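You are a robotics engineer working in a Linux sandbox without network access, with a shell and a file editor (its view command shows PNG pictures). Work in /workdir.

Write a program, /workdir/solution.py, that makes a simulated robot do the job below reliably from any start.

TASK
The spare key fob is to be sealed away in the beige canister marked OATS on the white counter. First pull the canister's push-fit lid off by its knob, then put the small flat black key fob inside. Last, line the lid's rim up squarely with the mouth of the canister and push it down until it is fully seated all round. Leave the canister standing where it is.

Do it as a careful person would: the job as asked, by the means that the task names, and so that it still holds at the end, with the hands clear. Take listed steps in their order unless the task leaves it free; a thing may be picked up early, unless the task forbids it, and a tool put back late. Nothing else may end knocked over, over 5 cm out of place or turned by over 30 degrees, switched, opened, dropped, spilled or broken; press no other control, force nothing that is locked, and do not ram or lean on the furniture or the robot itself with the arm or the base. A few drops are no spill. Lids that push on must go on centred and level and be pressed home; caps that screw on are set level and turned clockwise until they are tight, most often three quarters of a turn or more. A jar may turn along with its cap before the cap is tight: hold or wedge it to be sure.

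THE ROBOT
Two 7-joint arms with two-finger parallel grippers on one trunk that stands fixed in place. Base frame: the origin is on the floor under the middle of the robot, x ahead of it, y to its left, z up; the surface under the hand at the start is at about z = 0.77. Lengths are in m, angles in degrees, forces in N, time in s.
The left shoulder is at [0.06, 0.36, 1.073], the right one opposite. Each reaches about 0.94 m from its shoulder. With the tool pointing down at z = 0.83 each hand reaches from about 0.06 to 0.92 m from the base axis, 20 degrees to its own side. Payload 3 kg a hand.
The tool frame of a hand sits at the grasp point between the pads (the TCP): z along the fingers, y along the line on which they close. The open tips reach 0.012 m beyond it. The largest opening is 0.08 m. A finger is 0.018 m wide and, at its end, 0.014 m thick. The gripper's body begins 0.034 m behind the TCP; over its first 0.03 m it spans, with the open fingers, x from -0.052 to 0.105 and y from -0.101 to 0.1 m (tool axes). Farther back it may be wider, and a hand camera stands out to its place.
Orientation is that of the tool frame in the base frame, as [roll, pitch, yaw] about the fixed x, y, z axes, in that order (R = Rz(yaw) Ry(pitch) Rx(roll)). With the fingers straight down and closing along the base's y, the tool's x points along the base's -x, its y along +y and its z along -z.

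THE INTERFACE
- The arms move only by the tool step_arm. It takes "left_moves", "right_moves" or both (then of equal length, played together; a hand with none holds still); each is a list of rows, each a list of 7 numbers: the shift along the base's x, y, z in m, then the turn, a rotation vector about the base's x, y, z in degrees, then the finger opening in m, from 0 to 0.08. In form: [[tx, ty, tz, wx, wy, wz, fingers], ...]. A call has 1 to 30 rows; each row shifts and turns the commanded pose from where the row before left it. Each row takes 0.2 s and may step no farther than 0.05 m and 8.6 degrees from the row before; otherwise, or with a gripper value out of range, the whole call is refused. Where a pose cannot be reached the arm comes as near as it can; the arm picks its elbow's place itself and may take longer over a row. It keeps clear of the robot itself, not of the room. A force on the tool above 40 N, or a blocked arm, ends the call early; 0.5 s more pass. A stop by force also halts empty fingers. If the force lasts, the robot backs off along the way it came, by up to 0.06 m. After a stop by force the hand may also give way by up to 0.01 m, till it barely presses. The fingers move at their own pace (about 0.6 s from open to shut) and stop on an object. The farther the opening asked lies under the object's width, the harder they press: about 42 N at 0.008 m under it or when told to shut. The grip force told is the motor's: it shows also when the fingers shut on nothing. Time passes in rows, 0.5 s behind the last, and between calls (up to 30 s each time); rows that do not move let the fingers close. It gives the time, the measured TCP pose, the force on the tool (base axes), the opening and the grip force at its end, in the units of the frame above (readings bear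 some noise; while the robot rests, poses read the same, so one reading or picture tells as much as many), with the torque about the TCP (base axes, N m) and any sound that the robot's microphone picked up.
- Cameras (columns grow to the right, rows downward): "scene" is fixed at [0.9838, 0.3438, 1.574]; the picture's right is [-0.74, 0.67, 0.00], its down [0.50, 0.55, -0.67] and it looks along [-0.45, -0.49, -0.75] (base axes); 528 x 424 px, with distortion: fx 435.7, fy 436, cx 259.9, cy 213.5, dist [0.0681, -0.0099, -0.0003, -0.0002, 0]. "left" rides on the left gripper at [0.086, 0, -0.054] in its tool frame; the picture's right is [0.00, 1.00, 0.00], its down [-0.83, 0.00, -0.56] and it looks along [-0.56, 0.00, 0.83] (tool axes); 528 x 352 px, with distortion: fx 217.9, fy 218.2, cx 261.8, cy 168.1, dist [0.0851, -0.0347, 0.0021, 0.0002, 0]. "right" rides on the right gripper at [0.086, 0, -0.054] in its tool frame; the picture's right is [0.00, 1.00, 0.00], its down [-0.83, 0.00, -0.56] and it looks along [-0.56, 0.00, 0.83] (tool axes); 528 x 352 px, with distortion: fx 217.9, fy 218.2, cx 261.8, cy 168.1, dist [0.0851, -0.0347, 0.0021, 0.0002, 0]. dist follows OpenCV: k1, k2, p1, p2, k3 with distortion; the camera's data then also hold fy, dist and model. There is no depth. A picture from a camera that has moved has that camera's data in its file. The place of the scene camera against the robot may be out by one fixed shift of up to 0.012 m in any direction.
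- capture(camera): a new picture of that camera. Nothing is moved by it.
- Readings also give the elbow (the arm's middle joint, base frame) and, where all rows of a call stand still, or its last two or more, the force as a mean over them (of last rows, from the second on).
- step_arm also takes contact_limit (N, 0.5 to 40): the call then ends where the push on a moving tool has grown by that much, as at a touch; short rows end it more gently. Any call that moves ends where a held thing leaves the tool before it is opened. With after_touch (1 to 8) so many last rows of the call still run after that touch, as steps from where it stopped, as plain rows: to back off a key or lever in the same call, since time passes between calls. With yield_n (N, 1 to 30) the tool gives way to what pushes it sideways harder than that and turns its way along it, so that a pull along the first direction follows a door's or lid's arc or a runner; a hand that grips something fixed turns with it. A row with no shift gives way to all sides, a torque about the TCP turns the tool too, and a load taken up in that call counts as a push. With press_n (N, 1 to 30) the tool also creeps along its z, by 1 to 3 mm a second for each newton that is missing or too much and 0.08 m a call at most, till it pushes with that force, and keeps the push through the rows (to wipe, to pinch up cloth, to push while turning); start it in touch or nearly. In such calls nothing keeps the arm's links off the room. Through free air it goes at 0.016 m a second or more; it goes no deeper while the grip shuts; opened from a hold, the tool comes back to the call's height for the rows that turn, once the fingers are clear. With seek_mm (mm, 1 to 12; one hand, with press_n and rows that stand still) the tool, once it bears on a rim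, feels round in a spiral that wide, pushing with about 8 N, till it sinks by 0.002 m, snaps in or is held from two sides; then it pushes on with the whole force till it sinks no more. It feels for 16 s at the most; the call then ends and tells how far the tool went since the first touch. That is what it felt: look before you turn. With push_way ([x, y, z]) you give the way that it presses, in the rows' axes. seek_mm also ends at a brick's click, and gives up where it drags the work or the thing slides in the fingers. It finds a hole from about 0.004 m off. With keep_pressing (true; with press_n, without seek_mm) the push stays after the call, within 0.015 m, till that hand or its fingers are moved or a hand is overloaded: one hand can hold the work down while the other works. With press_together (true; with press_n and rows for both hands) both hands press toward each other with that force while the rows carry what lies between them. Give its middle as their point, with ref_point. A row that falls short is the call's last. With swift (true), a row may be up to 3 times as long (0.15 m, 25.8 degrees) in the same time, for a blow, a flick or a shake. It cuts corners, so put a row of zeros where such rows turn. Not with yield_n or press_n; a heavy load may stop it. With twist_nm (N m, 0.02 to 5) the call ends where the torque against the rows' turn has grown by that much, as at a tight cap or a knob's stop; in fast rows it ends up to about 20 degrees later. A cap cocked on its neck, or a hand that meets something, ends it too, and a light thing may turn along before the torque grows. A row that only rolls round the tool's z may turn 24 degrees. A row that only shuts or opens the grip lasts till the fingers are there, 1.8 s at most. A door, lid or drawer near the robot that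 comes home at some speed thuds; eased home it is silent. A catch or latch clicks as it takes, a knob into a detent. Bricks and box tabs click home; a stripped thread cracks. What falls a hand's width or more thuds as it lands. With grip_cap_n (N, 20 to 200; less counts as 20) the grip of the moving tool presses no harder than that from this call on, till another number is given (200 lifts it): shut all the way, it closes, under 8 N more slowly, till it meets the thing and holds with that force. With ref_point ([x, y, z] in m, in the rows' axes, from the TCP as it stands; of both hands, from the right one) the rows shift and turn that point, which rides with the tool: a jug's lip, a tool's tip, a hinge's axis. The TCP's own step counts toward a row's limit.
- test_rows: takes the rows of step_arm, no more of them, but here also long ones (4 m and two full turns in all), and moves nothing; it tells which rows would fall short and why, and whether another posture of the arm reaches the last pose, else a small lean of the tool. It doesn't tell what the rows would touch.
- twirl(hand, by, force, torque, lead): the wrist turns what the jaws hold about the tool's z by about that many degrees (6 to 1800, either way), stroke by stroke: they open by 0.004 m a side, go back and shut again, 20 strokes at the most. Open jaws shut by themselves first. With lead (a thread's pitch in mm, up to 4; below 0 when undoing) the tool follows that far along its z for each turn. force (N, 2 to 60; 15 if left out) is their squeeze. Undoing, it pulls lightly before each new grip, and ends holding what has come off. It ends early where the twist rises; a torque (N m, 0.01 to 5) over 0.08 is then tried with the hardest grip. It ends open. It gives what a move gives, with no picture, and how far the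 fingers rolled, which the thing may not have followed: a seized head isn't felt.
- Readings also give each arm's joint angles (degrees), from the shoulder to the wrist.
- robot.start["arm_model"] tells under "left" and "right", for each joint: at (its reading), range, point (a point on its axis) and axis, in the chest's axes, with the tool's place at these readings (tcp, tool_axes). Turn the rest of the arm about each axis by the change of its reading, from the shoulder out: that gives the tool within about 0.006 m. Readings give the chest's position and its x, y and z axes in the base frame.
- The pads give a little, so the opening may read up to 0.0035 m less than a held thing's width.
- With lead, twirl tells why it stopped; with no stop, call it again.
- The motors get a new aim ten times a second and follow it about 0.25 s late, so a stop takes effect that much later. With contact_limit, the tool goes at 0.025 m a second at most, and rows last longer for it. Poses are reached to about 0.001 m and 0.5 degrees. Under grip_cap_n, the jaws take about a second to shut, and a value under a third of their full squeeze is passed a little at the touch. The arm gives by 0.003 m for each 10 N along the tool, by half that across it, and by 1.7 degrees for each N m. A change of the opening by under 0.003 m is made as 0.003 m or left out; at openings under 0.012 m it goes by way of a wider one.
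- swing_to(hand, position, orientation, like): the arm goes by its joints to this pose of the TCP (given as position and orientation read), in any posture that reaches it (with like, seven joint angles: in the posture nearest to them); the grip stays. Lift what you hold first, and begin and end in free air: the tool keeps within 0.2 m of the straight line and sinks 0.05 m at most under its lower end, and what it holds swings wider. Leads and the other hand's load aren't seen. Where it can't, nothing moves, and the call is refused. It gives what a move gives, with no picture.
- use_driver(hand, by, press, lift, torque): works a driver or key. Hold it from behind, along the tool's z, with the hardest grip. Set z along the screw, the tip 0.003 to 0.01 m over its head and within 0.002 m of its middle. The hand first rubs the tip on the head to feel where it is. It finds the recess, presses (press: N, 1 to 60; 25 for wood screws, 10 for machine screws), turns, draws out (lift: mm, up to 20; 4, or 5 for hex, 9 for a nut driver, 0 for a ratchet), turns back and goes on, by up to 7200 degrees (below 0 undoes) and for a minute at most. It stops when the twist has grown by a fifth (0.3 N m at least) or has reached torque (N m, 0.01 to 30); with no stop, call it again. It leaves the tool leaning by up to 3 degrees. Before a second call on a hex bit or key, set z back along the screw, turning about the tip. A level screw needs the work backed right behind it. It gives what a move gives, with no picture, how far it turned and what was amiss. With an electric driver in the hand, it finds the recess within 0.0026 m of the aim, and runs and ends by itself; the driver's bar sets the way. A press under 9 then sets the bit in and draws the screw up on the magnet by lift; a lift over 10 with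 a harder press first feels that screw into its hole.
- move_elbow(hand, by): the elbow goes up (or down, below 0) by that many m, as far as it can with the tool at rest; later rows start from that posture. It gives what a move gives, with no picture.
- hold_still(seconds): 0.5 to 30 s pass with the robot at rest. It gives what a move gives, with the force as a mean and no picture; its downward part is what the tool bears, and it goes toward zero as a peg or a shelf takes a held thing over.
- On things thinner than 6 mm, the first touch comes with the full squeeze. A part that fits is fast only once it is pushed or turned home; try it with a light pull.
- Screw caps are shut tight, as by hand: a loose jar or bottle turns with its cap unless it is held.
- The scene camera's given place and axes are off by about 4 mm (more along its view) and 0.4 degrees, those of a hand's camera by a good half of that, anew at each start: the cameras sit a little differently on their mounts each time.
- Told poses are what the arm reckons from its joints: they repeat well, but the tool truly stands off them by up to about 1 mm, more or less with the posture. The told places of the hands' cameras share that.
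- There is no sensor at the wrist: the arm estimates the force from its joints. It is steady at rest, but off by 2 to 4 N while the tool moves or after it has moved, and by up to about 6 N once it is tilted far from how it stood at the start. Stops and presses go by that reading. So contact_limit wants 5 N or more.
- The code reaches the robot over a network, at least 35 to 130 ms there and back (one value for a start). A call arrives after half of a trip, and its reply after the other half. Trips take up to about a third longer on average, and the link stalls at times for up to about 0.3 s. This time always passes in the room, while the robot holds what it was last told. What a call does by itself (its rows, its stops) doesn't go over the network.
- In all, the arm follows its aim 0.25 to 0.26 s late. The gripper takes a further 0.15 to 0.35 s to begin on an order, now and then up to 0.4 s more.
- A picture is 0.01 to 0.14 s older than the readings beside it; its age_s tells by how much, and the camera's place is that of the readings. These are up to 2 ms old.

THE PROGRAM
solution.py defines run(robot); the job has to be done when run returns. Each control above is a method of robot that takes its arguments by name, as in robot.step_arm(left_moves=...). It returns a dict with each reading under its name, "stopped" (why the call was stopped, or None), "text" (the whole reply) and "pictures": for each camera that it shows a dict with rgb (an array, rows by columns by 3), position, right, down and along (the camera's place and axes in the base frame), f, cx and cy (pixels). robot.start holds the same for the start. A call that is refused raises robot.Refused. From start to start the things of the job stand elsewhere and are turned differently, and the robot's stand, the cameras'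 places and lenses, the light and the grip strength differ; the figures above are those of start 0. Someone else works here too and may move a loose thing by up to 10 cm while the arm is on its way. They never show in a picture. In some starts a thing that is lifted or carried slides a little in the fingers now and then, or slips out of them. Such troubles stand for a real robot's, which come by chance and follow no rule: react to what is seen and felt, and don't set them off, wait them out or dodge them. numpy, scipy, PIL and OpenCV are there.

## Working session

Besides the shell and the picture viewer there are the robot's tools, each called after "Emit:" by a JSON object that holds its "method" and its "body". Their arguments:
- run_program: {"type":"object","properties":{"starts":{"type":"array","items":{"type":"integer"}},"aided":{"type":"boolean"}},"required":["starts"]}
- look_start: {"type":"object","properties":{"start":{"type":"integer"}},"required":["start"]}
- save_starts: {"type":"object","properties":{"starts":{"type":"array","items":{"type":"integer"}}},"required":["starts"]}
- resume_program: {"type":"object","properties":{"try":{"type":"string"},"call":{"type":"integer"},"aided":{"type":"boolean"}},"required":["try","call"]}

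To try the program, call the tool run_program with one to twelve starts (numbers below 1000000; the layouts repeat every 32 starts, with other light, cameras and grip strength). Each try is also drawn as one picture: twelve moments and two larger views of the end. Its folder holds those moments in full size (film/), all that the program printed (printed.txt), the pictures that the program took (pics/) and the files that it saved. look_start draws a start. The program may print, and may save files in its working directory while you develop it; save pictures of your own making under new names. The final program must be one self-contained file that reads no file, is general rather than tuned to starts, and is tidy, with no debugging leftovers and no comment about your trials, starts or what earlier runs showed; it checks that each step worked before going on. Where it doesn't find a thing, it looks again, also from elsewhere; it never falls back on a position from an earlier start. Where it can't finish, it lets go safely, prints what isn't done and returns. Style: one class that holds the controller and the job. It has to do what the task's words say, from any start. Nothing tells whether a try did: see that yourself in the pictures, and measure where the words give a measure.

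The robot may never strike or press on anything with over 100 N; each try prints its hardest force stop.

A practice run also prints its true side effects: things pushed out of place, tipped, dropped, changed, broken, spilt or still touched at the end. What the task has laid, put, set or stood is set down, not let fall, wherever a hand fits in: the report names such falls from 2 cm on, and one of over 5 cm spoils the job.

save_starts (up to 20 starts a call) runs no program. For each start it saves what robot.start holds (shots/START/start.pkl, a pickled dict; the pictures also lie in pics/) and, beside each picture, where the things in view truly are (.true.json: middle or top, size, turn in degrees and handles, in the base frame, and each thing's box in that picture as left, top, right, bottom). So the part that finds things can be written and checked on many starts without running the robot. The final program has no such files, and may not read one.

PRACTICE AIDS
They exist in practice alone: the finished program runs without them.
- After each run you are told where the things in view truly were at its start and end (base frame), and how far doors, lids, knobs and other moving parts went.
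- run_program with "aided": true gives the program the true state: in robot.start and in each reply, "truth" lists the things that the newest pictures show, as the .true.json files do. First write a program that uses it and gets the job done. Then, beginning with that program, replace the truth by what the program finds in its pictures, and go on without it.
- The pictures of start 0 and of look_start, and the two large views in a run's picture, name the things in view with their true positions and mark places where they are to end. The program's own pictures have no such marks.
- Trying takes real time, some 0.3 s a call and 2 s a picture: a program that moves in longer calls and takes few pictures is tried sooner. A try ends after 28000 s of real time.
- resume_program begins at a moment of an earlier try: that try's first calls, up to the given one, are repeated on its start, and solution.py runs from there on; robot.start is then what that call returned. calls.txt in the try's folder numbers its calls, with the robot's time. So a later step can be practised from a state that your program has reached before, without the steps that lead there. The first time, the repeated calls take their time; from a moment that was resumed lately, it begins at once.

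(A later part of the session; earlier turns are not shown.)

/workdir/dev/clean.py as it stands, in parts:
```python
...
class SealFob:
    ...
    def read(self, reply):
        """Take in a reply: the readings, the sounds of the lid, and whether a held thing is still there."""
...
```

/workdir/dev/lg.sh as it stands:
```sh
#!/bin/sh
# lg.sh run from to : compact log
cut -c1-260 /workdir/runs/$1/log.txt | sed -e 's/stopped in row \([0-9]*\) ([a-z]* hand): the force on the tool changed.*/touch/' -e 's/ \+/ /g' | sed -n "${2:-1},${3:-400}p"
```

Emit:
{"method": "run_program", "body": {"starts": [4,6,7,8,11,12,13,15,17,22,23,25], "aided": true}}

```text
start 4: the program ran to its end; ended at 121 s after 86 calls; force stops 0; side effects: none; picture: runs/014_start4/film.png
truly, at the start (base frame, m): canister middle [0.651, -0.197, 0.837], turned -166.0 degrees; key fob middle [0.743, 0.025, 0.776], turned -13.0 degrees; lid middle [0.651, -0.197, 0.913], turned -166.0 degrees; power bank middle [0.608, -0.417, 0.778], turned -133.0 degrees; plant stake middle [0.509, -0.325, 0.772], turned -132.0 degrees; paper towel roll middle [0.898, -0.276, 0.918], turned -135.0 degrees
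truly, at the end (base frame, m): canister middle [0.651, -0.196, 0.837], turned -166.0 degrees; key fob middle [0.648, -0.196, 0.78], turned -3.0 degrees; lid middle [0.651, -0.196, 0.912], turned -165.0 degrees; plant stake middle [0.509, -0.325, 0.772], turned -132.0 degrees; power bank middle [0.608, -0.417, 0.778], turned -133.0 degrees
truly, parts that move: litter bin lid turns from 0 (shut) to 80 (open) degrees: -0 at the start, -0 to -0 on the way, -0 at the end
Done: the fob is in the canister and the lid is pressed home.
calls 86 sim 121.4 cpu 7

start 6: the program ran to its end; ended at 139 s after 93 calls; force stops 0; side effects: none; picture: runs/014_start6/film.png
truly, at the start (base frame, m): canister middle [0.654, -0.179, 0.837], turned 42.0 degrees; key fob middle [0.758, 0.058, 0.776], turned 84.0 degrees; lid middle [0.654, -0.179, 0.913], turned 42.0 degrees; plant stake middle [0.544, -0.29, 0.772], turned -132.0 degrees; power bank middle [0.643, -0.382, 0.778], turned -133.0 degrees
truly, at the end (base frame, m): canister middle [0.654, -0.179, 0.837], turned 43.0 degrees; key fob middle [0.652, -0.178, 0.78], turned 85.0 degrees; lid middle [0.654, -0.179, 0.912], turned 42.0 degrees; plant stake middle [0.544, -0.29, 0.772], turned -132.0 degrees
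truly, parts that move: litter bin lid turns from 0 (shut) to 80 (open) degrees: -0 at the start, -0 to -0 on the way, -0 at the end
Done: the fob is in the canister and the lid is pressed home.
calls 93 sim 138.9 cpu 7

start 7: the program ran to its end; ended at 162 s after 109 calls; force stops 0; side effects: none; picture: runs/014_start7/film.png
truly, at the start (base frame, m): canister middle [0.656, -0.134, 0.837], turned -58.0 degrees; key fob middle [0.813, 0.048, 0.776], turned 162.0 degrees; lid middle [0.656, -0.134, 0.913], turned -58.0 degrees; plant stake middle [0.509, -0.254, 0.772], turned -132.0 degrees; power bank middle [0.608, -0.346, 0.778], turned -133.0 degrees
truly, at the end (base frame, m): canister middle [0.656, -0.134, 0.837], turned -58.0 degrees; key fob middle [0.653, -0.135, 0.78], turned 146.0 degrees; lid middle [0.656, -0.134, 0.912], turned -58.0 degrees; power bank middle [0.608, -0.346, 0.778], turned -133.0 degrees; plant stake middle [0.509, -0.254, 0.772], turned -132.0 degrees
truly, parts that move: litter bin lid turns from 0 (shut) to 80 (open) degrees: -0 at the start, -0 to -0 on the way, -0 at the end
Trouble: the fob slipped from the fingers.
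Done: the fob is in the canister and the lid is pressed home.
calls 109 sim 162.4 cpu 9

start 8: the program ran to its end; ended at 143 s after 95 calls; force stops 0; side effects: none; picture: runs/014_start8/film.png
truly, at the start (base frame, m): canister middle [0.704, -0.082, 0.837], turned -124.0 degrees; key fob middle [0.86, 0.16, 0.776], turned -70.0 degrees; lid middle [0.704, -0.082, 0.913], turned -124.0 degrees; plant stake middle [0.545, -0.29, 0.772], turned -132.0 degrees; paper towel roll middle [0.933, -0.24, 0.918], turned -135.0 degrees; power bank middle [0.644, -0.382, 0.778], turned -133.0 degrees
truly, at the end (base frame, m): canister middle [0.705, -0.081, 0.837], turned -124.0 degrees; key fob middle [0.7, -0.083, 0.78], turned -14.0 degrees; plant stake middle [0.545, -0.29, 0.772], turned -132.0 degrees
truly, parts that move: litter bin lid turns from 0 (shut) to 80 (open) degrees: -0 at the start, -0 to -0 on the way, -0 at the end
Done: the fob is in the canister and the lid is pressed home.
calls 95 sim 142.8 cpu 8

start 11: the program ran to its end; ended at 144 s after 96 calls; force stops 0; side effects: none; picture: runs/014_start11/film.png
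truly, at the start (base frame, m): canister middle [0.767, -0.188, 0.837], turned -125.0 degrees; key fob middle [0.724, -0.059, 0.776], turned -90.0 degrees; plant stake middle [0.544, -0.361, 0.772], turned -132.0 degrees; lid middle [0.767, -0.188, 0.913], turned -125.0 degrees; power bank middle [0.643, -0.453, 0.778], turned -133.0 degrees; paper towel roll middle [0.933, -0.311, 0.918], turned -135.0 degrees
truly, at the end (base frame, m): canister middle [0.767, -0.188, 0.837], turned -125.0 degrees; key fob middle [0.757, -0.19, 0.78], turned 13.0 degrees; plant stake middle [0.544, -0.361, 0.772], turned -132.0 degrees; lid middle [0.767, -0.188, 0.913], turned -156.0 degrees
truly, parts that move: litter bin lid turns from 0 (shut) to 80 (open) degrees: -0 at the start, -0 to -0 on the way, -0 at the end
Done: the fob is in the canister and the lid is pressed home.
calls 96 sim 143.6 cpu 8

start 12: the program ran to its end; ended at 155 s after 106 calls; force stops 0; side effects: none; picture: runs/014_start12/film.png
truly, at the start (base frame, m): canister middle [0.726, -0.165, 0.837], turned 11.0 degrees; key fob middle [0.791, -0.006, 0.776], turned 45.0 degrees; lid middle [0.726, -0.165, 0.913], turned 11.0 degrees; power bank middle [0.608, -0.417, 0.778], turned -133.0 degrees; plant stake middle [0.509, -0.325, 0.772], turned -132.0 degrees; paper towel roll middle [0.898, -0.276, 0.918], turned -135.0 degrees; paper towel stand middle [0.898, -0.276, 0.95], turned -95.0 degrees; trash bag box middle [0.739, -0.597, 0.842], turned -139.0 degrees; pack of folded trash bags middle [0.739, -0.597, 0.828], turned -139.0 degrees
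truly, at the end (base frame, m): canister middle [0.727, -0.164, 0.837], turned 11.0 degrees; key fob middle [0.724, -0.165, 0.78], turned 34.0 degrees; lid middle [0.727, -0.165, 0.912], turned 24.0 degrees; plant stake middle [0.509, -0.325, 0.772], turned -132.0 degrees; power bank middle [0.608, -0.417, 0.778], turned -133.0 degrees
truly, parts that move: litter bin lid turns from 0 (shut) to 80 (open) degrees: -0 at the start, -0 to -0 on the way, -0 at the end
Trouble: the fob slipped from the fingers.
Done: the fob is in the canister and the lid is pressed home.
calls 106 sim 154.8 cpu 9

start 13: the program ran to its end; ended at 156 s after 108 calls; force stops 0; side effects: none; picture: runs/014_start13/film.png
truly, at the start (base frame, m): canister middle [0.67, -0.157, 0.837], turned 59.0 degrees; key fob middle [0.785, -0.017, 0.776], turned 158.0 degrees; lid middle [0.67, -0.157, 0.913], turned 59.0 degrees; plant stake middle [0.509, -0.325, 0.772], turned -132.0 degrees
truly, at the end (base frame, m): canister middle [0.671, -0.157, 0.837], turned 59.0 degrees; key fob middle [0.669, -0.162, 0.78], turned -179.0 degrees; lid middle [0.671, -0.157, 0.912], turned 60.0 degrees; plant stake middle [0.509, -0.325, 0.772], turned -132.0 degrees; power bank middle [0.608, -0.417, 0.778], turned -133.0 degrees
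truly, parts that move: litter bin lid turns from 0 (shut) to 80 (open) degrees: -0 at the start, -0 to -0 on the way, -0 at the end
Trouble: the fob slipped from the fingers.
Done: the fob is in the canister and the lid is pressed home.
calls 108 sim 155.9 cpu 10

start 15: the program ran to its end; ended at 149 s after 96 calls; force stops 0; side effects: none; picture: runs/014_start15/film.png
truly, at the start (base frame, m): canister middle [0.645, -0.158, 0.837], turned 153.0 degrees; key fob middle [0.8, 0.039, 0.776], turned 120.0 degrees; lid middle [0.645, -0.158, 0.913], turned 153.0 degrees; plant stake middle [0.544, -0.361, 0.772], turned -132.0 degrees
truly, at the end (base frame, m): canister middle [0.645, -0.158, 0.837], turned 153.0 degrees; key fob middle [0.654, -0.164, 0.78], turned -52.0 degrees; lid middle [0.645, -0.158, 0.912], turned 153.0 degrees; plant stake middle [0.544, -0.361, 0.772], turned -132.0 degrees
truly, parts that move: litter bin lid turns from 0 (shut) to 80 (open) degrees: -0 at the start, -0 to -0 on the way, -0 at the end; litter bin clasp turns from 0 (shut) to 80 (open) degrees: -0 at the start, -0 to -0 on the way, -0 at the end
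Done: the fob is in the canister and the lid is pressed home.
calls 96 sim 148.7 cpu 8

start 17: the program ran to its end; ended at 137 s after 88 calls; force stops 0; side effects: none; picture: runs/014_start17/film.png
truly, at the start (base frame, m): canister middle [0.63, -0.053, 0.837], turned -116.0 degrees; key fob middle [0.795, 0.17, 0.776], turned 36.0 degrees; lid middle [0.63, -0.053, 0.913], turned -116.0 degrees; paper towel roll middle [0.863, -0.24, 0.918], turned -135.0 degrees; paper towel stand middle [0.863, -0.24, 0.95], turned -95.0 degrees
truly, at the end (base frame, m): canister middle [0.631, -0.054, 0.837], turned -116.0 degrees; key fob middle [0.63, -0.056, 0.78], turned 27.0 degrees; power bank middle [0.573, -0.382, 0.778], turned -133.0 degrees; plant stake middle [0.474, -0.29, 0.772], turned -132.0 degrees; lid middle [0.632, -0.054, 0.912], turned -131.0 degrees
truly, parts that move: litter bin lid turns from 0 (shut) to 80 (open) degrees: -0 at the start, -0 to -0 on the way, -0 at the end; litter bin clasp turns from 0 (shut) to 80 (open) degrees: -0 at the start, -0 to -0 on the way, -0 at the end
Done: the fob is in the canister and the lid is pressed home.
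calls 88 sim 137.2 cpu 7

start 22: the program ran to its end; ended at 144 s after 93 calls; force stops 0; side effects: none; picture: runs/014_start22/film.png
truly, at the start (base frame, m): canister middle [0.679, -0.121, 0.837], turned -139.0 degrees; key fob middle [0.749, -0.018, 0.776], turned -144.0 degrees; lid middle [0.679, -0.121, 0.913], turned -139.0 degrees; plant stake middle [0.509, -0.325, 0.772], turned -132.0 degrees; power bank middle [0.608, -0.417, 0.778], turned -133.0 degrees
truly, at the end (base frame, m): canister middle [0.679, -0.121, 0.837], turned -139.0 degrees; key fob middle [0.678, -0.119, 0.78], turned -39.0 degrees; lid middle [0.68, -0.121, 0.912], turned -49.0 degrees; plant stake middle [0.509, -0.325, 0.772], turned -132.0 degrees; power bank middle [0.608, -0.417, 0.778], turned -133.0 degrees
truly, parts that move: litter bin lid turns from 0 (shut) to 80 (open) degrees: -0 at the start, -0 to -0 on the way, -0 at the end
Done: the fob is in the canister and the lid is pressed home.
calls 93 sim 143.6 cpu 7

start 23: the program ran to its end; ended at 128 s after 93 calls; force stops 0; side effects: none; picture: runs/014_start23/film.png
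truly, at the start (base frame, m): canister middle [0.792, -0.089, 0.837], turned -22.0 degrees; key fob middle [0.771, 0.083, 0.776], turned -114.0 degrees; lid middle [0.792, -0.089, 0.913], turned -22.0 degrees
truly, at the end (base frame, m): canister middle [0.793, -0.088, 0.837], turned -21.0 degrees; key fob middle [0.791, -0.089, 0.78], turned -170.0 degrees
truly, parts that move: litter bin lid turns from 0 (shut) to 80 (open) degrees: -0 at the start, -0 to -0 on the way, -0 at the end
Done: the fob is in the canister and the lid is pressed home.
calls 93 sim 127.7 cpu 7

start 25: the program ran to its end; ended at 156 s after 104 calls; force stops 0; side effects: none; picture: runs/014_start25/film.png
truly, at the start (base frame, m): canister middle [0.699, -0.024, 0.837], turned -123.0 degrees; key fob middle [0.82, 0.185, 0.776], turned -75.0 degrees; lid middle [0.699, -0.024, 0.913], turned -123.0 degrees; plant stake middle [0.509, -0.254, 0.772], turned -132.0 degrees; power bank middle [0.608, -0.346, 0.778], turned -133.0 degrees; paper towel roll middle [0.898, -0.205, 0.918], turned -135.0 degrees
truly, at the end (base frame, m): canister middle [0.699, -0.024, 0.837], turned -123.0 degrees; key fob middle [0.701, -0.025, 0.78], turned -70.0 degrees; power bank middle [0.608, -0.346, 0.778], turned -133.0 degrees; plant stake middle [0.509, -0.254, 0.772], turned -132.0 degrees
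truly, parts that move: litter bin lid turns from 0 (shut) to 80 (open) degrees: -0 at the start, -0 to -0 on the way, -0 at the end; litter bin clasp turns from 0 (shut) to 80 (open) degrees: -0 at the start, -0 to -0 on the way, -0 at the end
Trouble: the lid slipped from the fingers.
Done: the fob is in the canister and the lid is pressed home.
calls 104 sim 156.1 cpu 8
```

```bash
cd /workdir; for s in 7 12 13 25; do echo "== $s"; n=$(grep -n TROUBLE runs/014_start$s/log.txt | head -1 | cut -d: -f1); dev/lg.sh 014_start$s $((n-7)) $((n+2)) | cut -c1-250; done
```

```text
== 7
31 capture left
 see fob flat left [0.8155 0.0475 0.7761|-17.4 -0.0 0.0] 302/302 err mm [ 2.5 -0.5 0.1]
32 54s l 1 [0.8150 0.0477 0.7860|-17.3 12.2 -0.2] F [-0.2, -0.4, -1.4] w 0.0801 q7 6.8 c(0.655 -0.134 0.837 t0) l(0.473 -0.188 0.792 t0) k(0.813 0.048 0.776 t0)
33 56s l 3 c [0.8148 0.0474 0.7845|-17.3 12.2 -0.1] F [-0.3, 0.2, -0.8] w 0.0801 q7 6.8 STOP touch
34 57s l 1 [0.8148 0.0473 0.7847|-17.4 12.3 0.3] F [-0.6, -0.9, -2.2] w 0.0343 q7 7.1 c(0.655 -0.134 0.837 t0) l(0.473 -0.188 0.792 t0) k(0.813 0.048 0.776 t0)
35 59s l 6 [0.8157 0.0472 0.8005|-17.4 11.7 -0.1] F [-0.5, -0.1, -4.0] w 0.0343 q7 6.8 c(0.655 -0.134 0.837 t0) l(0.473 -0.188 0.792 t0) k(0.814 0.047 0.792 t1)
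36 60s l 10 [0.8154 0.0471 0.8836|-17.3 11.8 -0.1] F [-0.7, -1.2, -0.4] w 0.0 q7 6.7 STOP stopped in row 5 (left hand): the held thing left the tool; the commanded pose is now the measured one c(0.655 -0.134 0.837 t0) l(0.473 -0.188 0.792 t0) k(0.804
TROUBLE RuntimeError: the fob slipped from the fingers ['run', 'put_fob_in', 'take', 'go', 'move', 'read']
37 62s r 0 [0.4803 -0.3594 1.2002|24.8 -0.4 0.2] F [-1.5, 0.4, -0.3] w 0.0255 q7 -23.6 c(0.655 -0.134 0.837 t0) l(0.473 -0.188 0.792 t0) k(0.804 0.047 0.776 t0)
38 66s l 15 [0.4804 0.3597 1.2006|-24.8 -0.1 -0.1] F [1.6, -0.1, 1.2] w 0.0 q7 -22.5 c(0.655 -0.134 0.837 t0) l(0.473 -0.188 0.792 t0) k(0.804 0.047 0.776 t0)
== 12
 see fob flat right [0.7927 -0.0057 0.7749|44.4 -0.0 -0.0] 288/288 err mm [ 1.7 0.3 -1.1]
28 48s r 6 c [0.7933 -0.0057 0.7843|34.4 5.8 0.0] F [0.4, -1.7, 0.2] w 0.0801 q7 -6.5 c(0.726 -0.165 0.837 t0) l(0.554 -0.189 0.792 t0) k(0.791 -0.006 0.776 t0)
29 capture right
 see fob flat right [0.7927 -0.0052 0.7753|44.4 0.0 -0.0] 319/319 err mm [ 1.7 0.8 -0.7]
30 49s r 3 c [0.7932 -0.0048 0.7834|34.5 5.8 0.0] F [0.3, -2.5, -0.6] w 0.0801 q7 -6.4 STOP touch
31 51s r 1 [0.7933 -0.0048 0.7835|34.0 5.8 -0.0] F [0.8, -2.2, -0.8] w 0.0341 q7 -6.0 c(0.726 -0.165 0.837 t0) l(0.554 -0.189 0.792 t0) k(0.792 -0.006 0.776 t0)
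32 53s r 6 [0.7916 -0.0056 0.7990|34.6 6.3 -0.2] F [1.8, -1.9, 0.9] w 0.0242 q7 -6.2 STOP stopped in row 6 (right hand): the held thing left the tool; the commanded pose is now the measured one c(0.726 -0.165 0.837 t0) l(0.554 -0.189 0.792 t0) k(0.79
TROUBLE RuntimeError: the fob slipped from the fingers ['run', 'put_fob_in', 'take', 'go', 'move', 'read']
33 55s r 0 [0.7917 -0.0057 0.7989|34.6 6.3 -0.2] F [1.7, -1.6, 0.9] w 0.0 q7 -6.2 c(0.726 -0.165 0.837 t0) l(0.554 -0.189 0.792 t0) k(0.791 -0.006 0.776 t0)
34 60s r 17 [0.4802 -0.3592 1.1994|25.1 0.1 -0.1] F [1.6, -2.7, -1.0] w 0.0 q7 -24.8 c(0.726 -0.165 0.837 t0) l(0.554 -0.189 0.792 t0) k(0.791 -0.006 0.776 t0)
== 13
29 capture right
 see fob flat right [0.7859 -0.0175 0.7752|157.5 0.0 -0.0] 276/276 err mm [ 0.9 -0.5 -0.8]
30 51s r 1 [0.7859 -0.0182 0.7859|-22.7 15.1 -0.1] F [-1.7, -0.5, -0.7] w 0.0801 q7 62.6 c(0.670 -0.157 0.837 t0) l(0.474 -0.251 0.792 t0) k(0.785 -0.017 0.776 t0)
31 52s r 3 c [0.7864 -0.0183 0.7840|-22.2 14.8 0.0] F [-0.7, -2.8, 3.9] w 0.0801 q7 61.8 c(0.670 -0.157 0.837 t0) l(0.474 -0.251 0.792 t0) k(0.785 -0.017 0.776 t0)
32 53s r 1 [0.7862 -0.0173 0.7840|-22.2 14.8 0.0] F [-2.7, -1.7, 5.6] w 0.0343 q7 61.8 c(0.670 -0.157 0.837 t0) l(0.474 -0.251 0.792 t0) k(0.785 -0.017 0.776 t0)
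33 55s r 6 [0.7861 -0.0177 0.7980|-22.6 15.0 0.3] F [0.3, -1.5, -1.5] w 0.0343 q7 62.1 c(0.670 -0.157 0.837 t0) l(0.474 -0.251 0.792 t0) k(0.785 -0.017 0.790 t0)
34 57s r 10 [0.7856 -0.0178 0.8854|-22.6 14.9 0.2] F [-0.3, -0.6, -1.0] w 0.0 q7 61.1 STOP stopped in row 5 (right hand): the held thing left the tool; the commanded pose is now the measured one c(0.670 -0.157 0.837 t0) l(0.474 -0.251 0.792 t0) k(0.7
TROUBLE RuntimeError: the fob slipped from the fingers ['run', 'put_fob_in', 'take', 'go', 'move', 'read']
35 58s r 0 [0.7858 -0.0178 0.8856|-22.6 15.0 0.3] F [-0.2, -0.7, -0.7] w 0.0 q7 61.1 c(0.670 -0.157 0.837 t0) l(0.474 -0.251 0.792 t0) k(0.784 -0.015 0.776 t0)
36 62s r 15 [0.4793 -0.3593 1.1998|25.0 0.2 -0.0] F [-0.9, 0.4, -0.9] w 0.0 q7 -25.2 c(0.670 -0.157 0.837 t0) l(0.474 -0.251 0.792 t0) k(0.784 -0.015 0.776 t0)
== 25
51 capture right
 see lid lying right [0.5702 -0.1078 0.8089|22.6 0.3 0.0] 587/587 err mm [ 0.2 0.2 -0.1]
52 91s r 7 c [0.5707 -0.1076 0.8118|26.4 0.2 -0.0] F [-0.6, -0.1, 1.0] w 0.0496 q7 6.9 c(0.699 -0.025 0.837 t0) l(0.570 -0.108 0.792 t0) k(0.700 -0.026 0.780 t0)
53 capture right
 see lid lying right [0.5702 -0.1080 0.8090|-0.0 0.3 0.3] 483/483 err mm [ 0.2 0. -0. ]
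54 93s r 1 [0.5706 -0.1077 0.8118|26.0 -0.3 0.2] F [-1.5, 0.7, 2.6] w 0.0198 q7 7.0 c(0.699 -0.025 0.837 t0) l(0.570 -0.108 0.792 t0) k(0.700 -0.026 0.780 t0)
55 94s r 6 [0.5699 -0.1085 0.8261|26.5 -0.1 -0.2] F [0.0, -0.5, 1.4] w 0.0 q7 6.6 STOP stopped in row 6 (right hand): the held thing left the tool; the commanded pose is now the measured one c(0.699 -0.025 0.837 t0) l(0.570 -0.108 0.792 t0) k(0.700 -
TROUBLE RuntimeError: the lid slipped from the fingers ['run', 'close_canister', 'seat_lid', 'take_lid', 'take', 'go', 'move', 'read']
56 96s r 0 [0.5699 -0.1085 0.8262|26.5 -0.1 -0.2] F [0.0, -0.6, 1.3] w 0.0 q7 6.6 c(0.699 -0.025 0.837 t0) l(0.570 -0.108 0.792 t0) k(0.700 -0.026 0.780 t0)
57 99s r 12 [0.4804 -0.3596 1.1997|25.1 -0.1 0.1] F [0.0, 2.1, 0.0] w 0.0 q7 -24.7 c(0.699 -0.025 0.837 t0) l(0.570 -0.108 0.792 t0) k(0.700 -0.026 0.780 t0)
```

View /workdir/runs/014_start25/film.png

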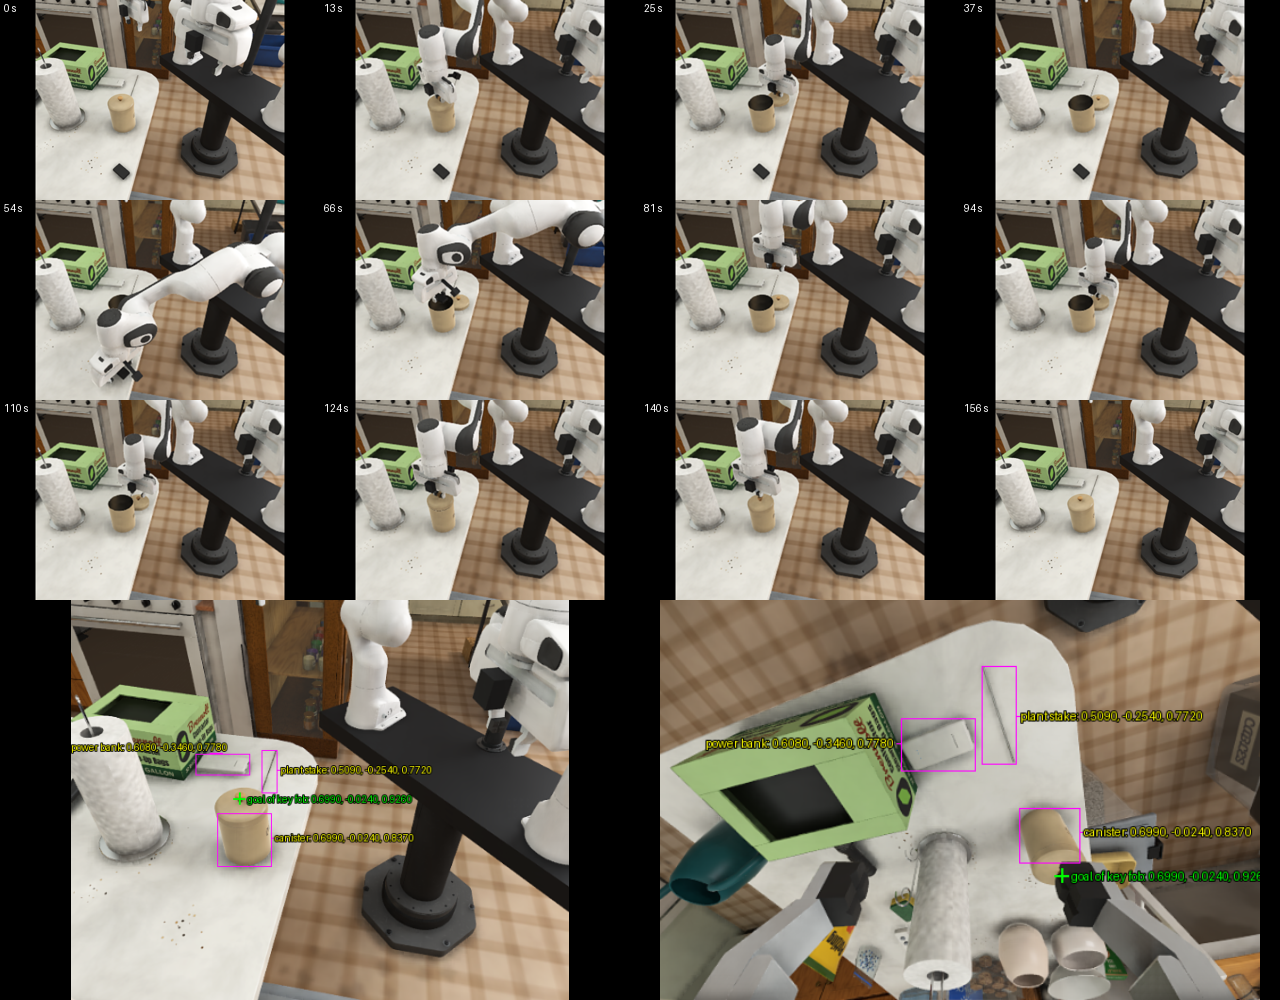

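```bash
cd /workdir; cat > dev/slips.py <<'EOF'
import glob,re,sys
for d in sorted(glob.glob('runs/0*_start*')):
    if int(d[5:8])<int(sys.argv[1]): continue
    try: L=open(d+'/log.txt').read().splitlines()
    except: continue
    out=[]
    for i,l in enumerate(L):
        m=re.match(r'\d+\s+\d+s (\w) 1\s+\[(\S+) (\S+) (\S+)\|(\S+) (\S+) (\S+)\] F (\[.*?\]) w (\S+)',l)
        if m and 0.028<float(m[9])<0.07 and float(m[4])<0.80:
            res='ok'
            for k in L[i+1:i+14]:
                if 'left the tool' in k or ' w 0.0 ' in k:
                    res='SLIP@'+re.search(r'(\S+)\|',k)[1]; break
                if 'inside' in k: break
            out.append('%s z%s lean%s w%s Fz%s %s'%(m[1],m[4][1:],m[6],m[9][2:],eval(m[8])[2],res))
    print(d[5:],' | '.join(out))
EOF
python dev/slips.py 8
```

```text
008_start0 l z.7850 lean14.9 w0341 Fz1.0 ok
008_start5 
009_start10 
009_start18 l z.7871 lean-41.8 w0344 Fz3.0 ok
009_start26 
009_start5 r z.7837 lean-0.2 w0343 Fz1.7 ok
010_start1 l z.7839 lean-2.7 w0341 Fz0.7 ok
010_start10 l z.7831 lean0.2 w0591 Fz0.8 SLIP@0.7973 | l z.7824 lean-0.3 w0591 Fz0.1 SLIP@0.8955 | l z.7850 lean-21.2 w0345 Fz0.2 ok
010_start14 l z.7860 lean18.0 w034 Fz0.7 ok
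010_start16 l z.7863 lean-33.0 w0343 Fz0.4 ok | l z.7858 lean-33.1 w0405 Fz0.7 ok | l z.7873 lean-36.0 w0341 Fz0.0 ok | l z.7875 lean-35.9 w04 Fz0.6 ok | l z.7868 lean-39.2 w0343 Fz1.3 ok | l z.7871 lean-38.8 w0403 Fz0.2 ok | l z.7872 lean-39.0 w0343 Fz-0.8 ok | l z.7870 lean-38.9 w0403 Fz-0.2 ok | l z.7862 lean-38.9 w0343 Fz0.3 ok | l z.7864 lean-39.0 w0403 Fz0.7 ok | l z.7878 lean-39.1 w0341 Fz0.6 ok | l z.7877 lean-39.0 w0403 Fz-0.5 ok
010_start19 l z.7855 lean-45.4 w0594 Fz1.1 ok | l z.7854 lean-45.4 w0653 Fz-0.1 ok | l z.7859 lean-45.3 w0594 Fz0.5 ok | l z.7859 lean-44.9 w0653 Fz-0.4 ok | l z.7849 lean-45.0 w0594 Fz1.8 ok | l z.7853 lean-45.0 w0653 Fz1.5 ok | l z.7852 lean-45.0 w0594 Fz0.8 ok | l z.7853 lean-45.0 w0653 Fz0.3 ok | l z.7856 lean-45.0 w0594 Fz1.1 ok | l z.7852 lean-44.9 w0653 Fz0.0 ok
010_start2 
010_start20 l z.7871 lean-44.9 w0342 Fz0.2 SLIP@0.8733 | l z.7861 lean-42.0 w0342 Fz1.7 SLIP@0.8685 | l z.7862 lean-44.9 w0346 Fz1.3 ok | l z.7861 lean-44.9 w0403 Fz1.1 ok | l z.7855 lean-44.9 w0342 Fz1.3 ok | l z.7855 lean-45.5 w0403 Fz0.4 ok | l z.7864 lean-44.7 w0342 Fz0.4 ok | l z.7931 lean-45.2 w0396 Fz0.2 ok | l z.7866 lean-44.8 w0342 Fz1.3 ok
010_start21 l z.7866 lean-39.2 w0343 Fz1.0 SLIP@0.8686 | l z.7860 lean-42.2 w0343 Fz-0.3 SLIP@0.8972
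010_start24 r z.7854 lean-27.0 w0347 Fz0.4 ok
010_start27 l z.7857 lean-38.6 w0343 Fz0.2 ok | l z.7860 lean-38.9 w0403 Fz0.0 ok | l z.7847 lean-39.0 w0343 Fz0.9 ok | l z.7845 lean-39.0 w0403 Fz-0.2 ok | l z.7842 lean-38.8 w0343 Fz-0.3 ok | l z.7852 lean-36.1 w034 Fz0.3 SLIP@0.8059 | l z.7848 lean-36.0 w034 Fz-0.4 ok | l z.7847 lean-36.0 w04 Fz-0.9 ok | l z.7830 lean-36.3 w0343 Fz-0.4 SLIP@0.8736
010_start3 r z.7831 lean0.2 w0342 Fz-0.2 ok
010_start9 l z.7842 lean5.9 w0594 Fz2.3 ok
011_start19 l z.7845 lean-45.0 w0594 Fz-0.2 ok
011_start2 l z.7828 lean2.6 w0357 Fz-1.2 ok
011_start21 
011_start27 l z.7829 lean-39.2 w0345 Fz5.9 ok
013_start21 l z.7846 lean-27.4 w0343 Fz4.8 SLIP@0.9904 | l z.7840 lean17.9 w0339 Fz1.3 ok
014_start11 r z.7844 lean14.6 w034 Fz0.7 ok
014_start12 r z.7835 lean5.8 w0341 Fz-0.8 SLIP@0.7990 | r z.7839 lean11.9 w0341 Fz0.9 ok
014_start13 r z.7840 lean14.8 w0343 Fz5.6 SLIP@0.8854 | r z.7832 lean6.1 w0343 Fz-2.4 ok
014_start15 l z.7839 lean-45.1 w0344 Fz5.7 ok
014_start17 l z.7823 lean-0.4 w0342 Fz-0.8 ok
014_start22 l z.7822 lean0.2 w0345 Fz-0.3 ok
014_start23 r z.7841 lean18.0 w0345 Fz5.9 ok
014_start25 l z.7828 lean0.1 w0343 Fz4.2 ok
014_start4 r z.7829 lean2.7 w0341 Fz1.6 ok
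014_start6 l z.7829 lean-0.2 w0343 Fz0.6 ok
014_start7 l z.7847 lean12.3 w0343 Fz-2.2 SLIP@0.8836 | l z.7843 lean9.0 w0343 Fz-0.7 ok
014_start8 l z.7846 lean17.6 w0342 Fz5.7 ok
```

Emit:
{"method": "run_program", "body": {"starts": [16,20,26,28,29,30,31,34,53,58,42,48], "aided": true}}

```text
start 16: the program ran to its end; ended at 145 s after 90 calls; force stops 0; side effects: none; picture: runs/015_start16/film.png
truly, at the start (base frame, m): canister middle [0.737, -0.127, 0.837], turned 1.0 degrees; key fob middle [0.824, -0.012, 0.776], turned 84.0 degrees; lid middle [0.737, -0.127, 0.913], turned 1.0 degrees; plant stake middle [0.545, -0.361, 0.772], turned -132.0 degrees; power bank middle [0.644, -0.452, 0.778], turned -133.0 degrees; paper towel roll middle [0.933, -0.311, 0.918], turned -135.0 degrees; paper towel stand middle [0.933, -0.311, 0.95], turned -95.0 degrees
truly, at the end (base frame, m): canister middle [0.737, -0.127, 0.837], turned 1.0 degrees; key fob middle [0.733, -0.126, 0.78], turned -17.0 degrees; plant stake middle [0.545, -0.361, 0.772], turned -132.0 degrees
truly, parts that move: litter bin lid turns from 0 (shut) to 80 (open) degrees: -0 at the start, -0 to -0 on the way, -0 at the end
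Done: the fob is in the canister and the lid is pressed home.
calls 90 sim 145.2 cpu 13

start 20: the program ran to its end; ended at 190 s after 113 calls; force stops 0; side effects: none; picture: runs/015_start20/film.png
truly, at the start (base frame, m): canister middle [0.781, -0.105, 0.837], turned -143.0 degrees; key fob middle [0.875, 0.079, 0.776], turned -100.0 degrees; power bank middle [0.643, -0.382, 0.778], turned -133.0 degrees; plant stake middle [0.544, -0.29, 0.772], turned -132.0 degrees; lid middle [0.781, -0.105, 0.913], turned -143.0 degrees; trash bag box middle [0.774, -0.562, 0.842], turned -139.0 degrees; paper towel roll middle [0.933, -0.24, 0.918], turned -135.0 degrees; pack of folded trash bags middle [0.774, -0.562, 0.828], turned -139.0 degrees
truly, at the end (base frame, m): canister middle [0.782, -0.104, 0.837], turned -143.0 degrees; key fob middle [0.786, -0.107, 0.78], turned -33.0 degrees; plant stake middle [0.544, -0.29, 0.772], turned -132.0 degrees
truly, parts that move: litter bin lid turns from 0 (shut) to 80 (open) degrees: -0 at the start, -0 to -0 on the way, -0 at the end
Done: the fob is in the canister and the lid is pressed home.
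calls 113 sim 190.0 cpu 15

start 26: the program ran to its end; ended at 129 s after 90 calls; force stops 0; side effects: none; picture: runs/015_start26/film.png
truly, at the start (base frame, m): canister middle [0.82, -0.003, 0.837], turned -32.0 degrees; key fob middle [0.762, 0.108, 0.776], turned -16.0 degrees; lid middle [0.82, -0.003, 0.913], turned -32.0 degrees; plant stake middle [0.545, -0.219, 0.772], turned -132.0 degrees
truly, at the end (base frame, m): canister middle [0.821, -0.002, 0.837], turned -33.0 degrees
truly, parts that move: litter bin lid turns from 0 (shut) to 80 (open) degrees: -0 at the start, -0 to -0 on the way, -0 at the end
Done: the fob is in the canister and the lid is pressed home.
calls 90 sim 129.4 cpu 6

start 28: the program ran to its end; ended at 153 s after 100 calls; force stops 0; side effects: none; picture: runs/015_start28/film.png
truly, at the start (base frame, m): canister middle [0.61, -0.084, 0.837], turned -144.0 degrees; key fob middle [0.798, 0.179, 0.776], turned 165.0 degrees; lid middle [0.61, -0.084, 0.913], turned -144.0 degrees; power bank middle [0.608, -0.346, 0.778], turned -133.0 degrees; plant stake middle [0.509, -0.255, 0.772], turned -132.0 degrees
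truly, at the end (base frame, m): canister middle [0.611, -0.084, 0.837], turned -144.0 degrees; key fob middle [0.61, -0.084, 0.78], turned 162.0 degrees; lid middle [0.611, -0.084, 0.912], turned -145.0 degrees; power bank middle [0.608, -0.346, 0.778], turned -133.0 degrees; plant stake middle [0.509, -0.255, 0.772], turned -132.0 degrees
truly, parts that move: litter bin lid turns from 0 (shut) to 80 (open) degrees: -0 at the start, -0 to -0 on the way, -0 at the end; litter bin clasp turns from 0 (shut) to 80 (open) degrees: -0 at the start, -0 to -0 on the way, -0 at the end
Done: the fob is in the canister and the lid is pressed home.
calls 100 sim 152.7 cpu 8

start 29: the program ran to its end; ended at 129 s after 89 calls; force stops 0; side effects: none; picture: runs/015_start29/film.png
truly, at the start (base frame, m): canister middle [0.689, -0.01, 0.837], turned -2.0 degrees; key fob middle [0.776, 0.165, 0.776], turned 160.0 degrees; lid middle [0.689, -0.01, 0.913], turned -2.0 degrees; paper towel roll middle [0.898, -0.205, 0.918], turned -135.0 degrees
truly, at the end (base frame, m): canister middle [0.69, -0.01, 0.837], turned -2.0 degrees; key fob middle [0.69, -0.008, 0.78], turned 130.0 degrees; power bank middle [0.608, -0.346, 0.778], turned -133.0 degrees; plant stake middle [0.509, -0.254, 0.772], turned -132.0 degrees
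truly, parts that move: litter bin lid turns from 0 (shut) to 80 (open) degrees: -0 at the start, -0 to -0 on the way, -0 at the end; litter bin clasp turns from 0 (shut) to 80 (open) degrees: -0 at the start, -0 to -0 on the way, -0 at the end
Done: the fob is in the canister and the lid is pressed home.
calls 89 sim 129.0 cpu 7

start 30: the program ran to its end; ended at 137 s after 89 calls; force stops 0; side effects: none; picture: runs/015_start30/film.png
truly, at the start (base frame, m): canister middle [0.675, -0.178, 0.837], turned 32.0 degrees; key fob middle [0.829, 0.13, 0.776], turned 168.0 degrees; lid middle [0.675, -0.178, 0.913], turned 32.0 degrees; plant stake middle [0.545, -0.29, 0.772], turned -132.0 degrees; power bank middle [0.644, -0.382, 0.778], turned -133.0 degrees
truly, at the end (base frame, m): canister middle [0.675, -0.177, 0.837], turned 32.0 degrees; key fob middle [0.674, -0.177, 0.78], turned 139.0 degrees; lid middle [0.675, -0.177, 0.912], turned 32.0 degrees; plant stake middle [0.545, -0.29, 0.772], turned -132.0 degrees
truly, parts that move: litter bin lid turns from 0 (shut) to 80 (open) degrees: -0 at the start, -0 to -0 on the way, -0 at the end; litter bin clasp turns from 0 (shut) to 80 (open) degrees: -0 at the start, -0 to -0 on the way, -0 at the end
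Done: the fob is in the canister and the lid is pressed home.
calls 89 sim 136.5 cpu 6

start 31: the program ran to its end; ended at 171 s after 118 calls; force stops 0; side effects: none; picture: runs/015_start31/film.png
truly, at the start (base frame, m): canister middle [0.646, -0.213, 0.837], turned -28.0 degrees; key fob middle [0.676, -0.004, 0.776], turned -77.0 degrees; lid middle [0.646, -0.213, 0.913], turned -28.0 degrees; plant stake middle [0.509, -0.325, 0.772], turned -132.0 degrees
truly, at the end (base frame, m): canister middle [0.647, -0.213, 0.837], turned -28.0 degrees; key fob middle [0.647, -0.214, 0.78], turned 5.0 degrees; lid middle [0.647, -0.213, 0.912], turned -27.0 degrees; plant stake middle [0.509, -0.325, 0.772], turned -132.0 degrees; power bank middle [0.608, -0.417, 0.778], turned -133.0 degrees
truly, parts that move: litter bin lid turns from 0 (shut) to 80 (open) degrees: -0 at the start, -0 to -0 on the way, -0 at the end
Trouble: the lid slipped from the fingers.
Trouble: the lid slipped from the fingers.
Done: the fob is in the canister and the lid is pressed home.
calls 118 sim 170.8 cpu 9

start 34: the program ran to its end; ended at 136 s after 91 calls; force stops 0; side effects: none; picture: runs/015_start34/film.png
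truly, at the start (base frame, m): canister middle [0.746, -0.002, 0.837], turned -24.0 degrees; key fob middle [0.802, 0.117, 0.776], turned -45.0 degrees; lid middle [0.746, -0.002, 0.913], turned -24.0 degrees; plant stake middle [0.544, -0.29, 0.772], turned -132.0 degrees
truly, at the end (base frame, m): canister middle [0.745, -0.002, 0.837], turned -24.0 degrees; key fob middle [0.753, -0.01, 0.78], turned -47.0 degrees; plant stake middle [0.544, -0.29, 0.772], turned -132.0 degrees
truly, parts that move: litter bin lid turns from 0 (shut) to 80 (open) degrees: -0 at the start, -0 to -0 on the way, -0 at the end; litter bin clasp turns from 0 (shut) to 80 (open) degrees: -0 at the start, -0 to -0 on the way, -0 at the end
Done: the fob is in the canister and the lid is pressed home.
calls 91 sim 135.8 cpu 6

start 53: the program ran to its end; ended at 194 s after 116 calls; force stops 0; side effects: none; picture: runs/015_start53/film.png
truly, at the start (base frame, m): canister middle [0.769, -0.069, 0.837], turned -146.0 degrees; key fob middle [0.901, 0.123, 0.776], turned -161.0 degrees; lid middle [0.769, -0.069, 0.913], turned -146.0 degrees; plant stake middle [0.58, -0.255, 0.772], turned -132.0 degrees; power bank middle [0.679, -0.346, 0.778], turned -133.0 degrees
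truly, at the end (base frame, m): canister middle [0.769, -0.069, 0.837], turned -146.0 degrees; key fob middle [0.777, -0.07, 0.78], turned -67.0 degrees
truly, parts that move: litter bin lid turns from 0 (shut) to 80 (open) degrees: -0 at the start, -0 to -0 on the way, -0 at the end
Trouble: the fob slipped from the fingers.
Done: the fob is in the canister and the lid is pressed home.
calls 116 sim 194.4 cpu 23

start 58: the program ran to its end; ended at 129 s after 91 calls; force stops 0; side effects: none; picture: runs/015_start58/film.png
truly, at the start (base frame, m): canister middle [0.82, -0.003, 0.837], turned -32.0 degrees; key fob middle [0.762, 0.108, 0.776], turned -16.0 degrees; plant stake middle [0.545, -0.219, 0.772], turned -132.0 degrees; power bank middle [0.644, -0.311, 0.778], turned -133.0 degrees; lid middle [0.82, -0.003, 0.913], turned -32.0 degrees
truly, at the end (base frame, m): canister middle [0.82, -0.005, 0.837], turned -32.0 degrees
truly, parts that move: litter bin lid turns from 0 (shut) to 80 (open) degrees: -0 at the start, -0 to -0 on the way, -0 at the end
Done: the fob is in the canister and the lid is pressed home.
calls 91 sim 129.0 cpu 6

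start 42: the program ran to its end; ended at 182 s after 112 calls; force stops 0; side effects: none; picture: runs/015_start42/film.png
truly, at the start (base frame, m): canister middle [0.717, -0.092, 0.837], turned 49.0 degrees; key fob middle [0.711, 0.052, 0.776], turned -3.0 degrees; lid middle [0.717, -0.092, 0.913], turned 49.0 degrees; paper towel roll middle [0.863, -0.24, 0.918], turned -135.0 degrees; plant stake middle [0.474, -0.29, 0.772], turned -132.0 degrees; power bank middle [0.573, -0.382, 0.778], turned -133.0 degrees
truly, at the end (base frame, m): canister middle [0.718, -0.091, 0.837], turned 48.0 degrees; key fob middle [0.717, -0.091, 0.78], turned -35.0 degrees; power bank middle [0.573, -0.382, 0.778], turned -133.0 degrees; plant stake middle [0.474, -0.29, 0.772], turned -132.0 degrees
truly, parts that move: litter bin lid turns from 0 (shut) to 80 (open) degrees: -0 at the start, -0 to -0 on the way, -0 at the end; litter bin clasp turns from 0 (shut) to 80 (open) degrees: -0 at the start, -0 to -0 on the way, -0 at the end
Done: the fob is in the canister and the lid is pressed home.
calls 112 sim 182.1 cpu 24

start 48: the program ran to its end; ended at 154 s after 97 calls; force stops 0; side effects: none; picture: runs/015_start48/film.png
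truly, at the start (base frame, m): canister middle [0.737, -0.127, 0.837], turned 1.0 degrees; key fob middle [0.824, -0.012, 0.776], turned 84.0 degrees; lid middle [0.737, -0.127, 0.913], turned 1.0 degrees; plant stake middle [0.544, -0.361, 0.772], turned -132.0 degrees; power bank middle [0.643, -0.453, 0.778], turned -133.0 degrees; paper towel roll middle [0.933, -0.311, 0.918], turned -135.0 degrees
truly, at the end (base frame, m): canister middle [0.736, -0.128, 0.837], turned 1.0 degrees; key fob middle [0.747, -0.137, 0.78], turned -51.0 degrees; plant stake middle [0.544, -0.361, 0.772], turned -132.0 degrees
truly, parts that move: litter bin lid turns from 0 (shut) to 80 (open) degrees: -0 at the start, -0 to -0 on the way, -0 at the end
Done: the fob is in the canister and the lid is pressed home.
calls 97 sim 153.9 cpu 13
```

```bash
cd /workdir; cat > dev/summ.py <<'EOF'
import glob,re,sys,numpy as np
for pre in sys.argv[1:]:
  for d in sorted(glob.glob('runs/%s*'%pre),key=lambda d:int(d.split('start')[1])):
    try: T=open(d+'/log.txt').read()
    except: continue
    L=T.splitlines()
    def last(c):
        m=re.findall(r' %s\((\S+) (\S+) (\S+) t(\S+)\)'%c,T); return np.array(m,float) if m else np.full((1,4),np.nan)
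    c,l,k=last('c'),last('l'),last('k')
    F=[np.linalg.norm(eval(x)) for x in re.findall(r'F (\[.*?\]) w',T)]
    snd=''.join({'pop':'P','snap':'S','thud':'t'}.get(w,'') for s in re.findall(r"heard:(.*?)\]",T) for w in re.findall(r'pop|snap|thud',s))
    stops=[s[:40] for s in re.findall(r'STOP stopped.*?\): (.*)',T) if 'force on the tool changed' not in s and 'left the tool' not in s]
    print('%-13s'%d[5:],'can %.0fmm t%.0f'%(1000*np.hypot(*(c[-1,:2]-c[0,:2])),c[:,3].max()),'lid d%.0f z%.3f t%.0f'%(1000*np.hypot(*(l[-1,:2]-c[-1,:2])),l[-1,2],l[-1,3]),'fob d%.0f z%.3f t%.0f'%(1000*np.hypot(*(k[-1,:2]-c[-1,:2])),k[-1,2],k[-1,3]),'F%.0f'%max(F),snd,'drags',len(re.findall(r'strokes \[\[',T)),'chooses',T.count('CHOOSE'),'trouble',T.count('TROUBLE'),stops or '')
EOF
python dev/summ.py 014 015
```

```text
014_start4    can 1mm t0 lid d0 z0.912 t0 fob d3 z0.780 t0 F17 PtS drags 0 chooses 6 trouble 0 
014_start6    can 0mm t0 lid d0 z0.912 t0 fob d2 z0.780 t0 F20 PS drags 0 chooses 6 trouble 0 
014_start7    can 0mm t0 lid d0 z0.912 t0 fob d3 z0.780 t0 F19 PtS drags 0 chooses 7 trouble 1 
014_start8    can 1mm t0 lid d0 z0.912 t0 fob d5 z0.780 t0 F17 PS drags 0 chooses 7 trouble 0 
014_start11   can 0mm t0 lid d0 z0.913 t0 fob d10 z0.780 t0 F20 PtS drags 0 chooses 7 trouble 0 
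014_start12   can 1mm t0 lid d1 z0.912 t0 fob d3 z0.780 t0 F16 PtS drags 0 chooses 8 trouble 1 
014_start13   can 1mm t0 lid d0 z0.912 t0 fob d5 z0.780 t0 F16 PtS drags 0 chooses 7 trouble 1 
014_start15   can 0mm t0 lid d0 z0.912 t0 fob d11 z0.780 t0 F19 PS drags 0 chooses 7 trouble 0 
014_start17   can 1mm t0 lid d1 z0.912 t0 fob d2 z0.780 t0 F18 PtS drags 0 chooses 6 trouble 0 
014_start22   can 0mm t0 lid d1 z0.912 t0 fob d2 z0.780 t0 F17 PS drags 0 chooses 6 trouble 0 
014_start23   can 1mm t0 lid d0 z0.913 t0 fob d2 z0.780 t0 F18 PtS drags 0 chooses 6 trouble 0 
014_start25   can 0mm t0 lid d0 z0.913 t0 fob d2 z0.780 t0 F19 PS drags 0 chooses 7 trouble 1 
015_start16   can 0mm t0 lid d0 z0.912 t0 fob d4 z0.780 t0 F16 PS drags 0 chooses 6 trouble 0 
015_start20   can 1mm t0 lid d0 z0.912 t0 fob d5 z0.780 t0 F17 PtS drags 1 chooses 7 trouble 0 
015_start26   can 1mm t0 lid d0 z0.913 t0 fob d12 z0.780 t0 F16 PtS drags 0 chooses 6 trouble 0 
015_start28   can 1mm t0 lid d0 z0.912 t0 fob d1 z0.780 t0 F16 PtS drags 0 chooses 8 trouble 0 
015_start29   can 1mm t0 lid d0 z0.913 t0 fob d2 z0.780 t0 F16 PtS drags 0 chooses 6 trouble 0 
015_start30   can 1mm t0 lid d0 z0.912 t0 fob d1 z0.780 t0 F17 PtS drags 0 chooses 6 trouble 0 
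015_start31   can 1mm t0 lid d0 z0.912 t0 fob d1 z0.780 t0 F18 PtS drags 0 chooses 8 trouble 2 
015_start34   can 1mm t0 lid d0 z0.912 t0 fob d11 z0.780 t0 F17 PtS drags 0 chooses 6 trouble 0 
015_start42   can 1mm t0 lid d0 z0.912 t0 fob d1 z0.780 t0 F17 PtS drags 1 chooses 8 trouble 0 
015_start48   can 1mm t0 lid d1 z0.912 t0 fob d14 z0.780 t0 F17 PtS drags 0 chooses 6 trouble 0 
015_start53   can 0mm t0 lid d0 z0.913 t0 fob d8 z0.780 t0 F18 PS drags 0 chooses 7 trouble 1 
015_start58   can 2mm t0 lid d0 z0.912 t0 fob d6 z0.780 t0 F18 PtS drags 0 chooses 6 trouble 0 
```

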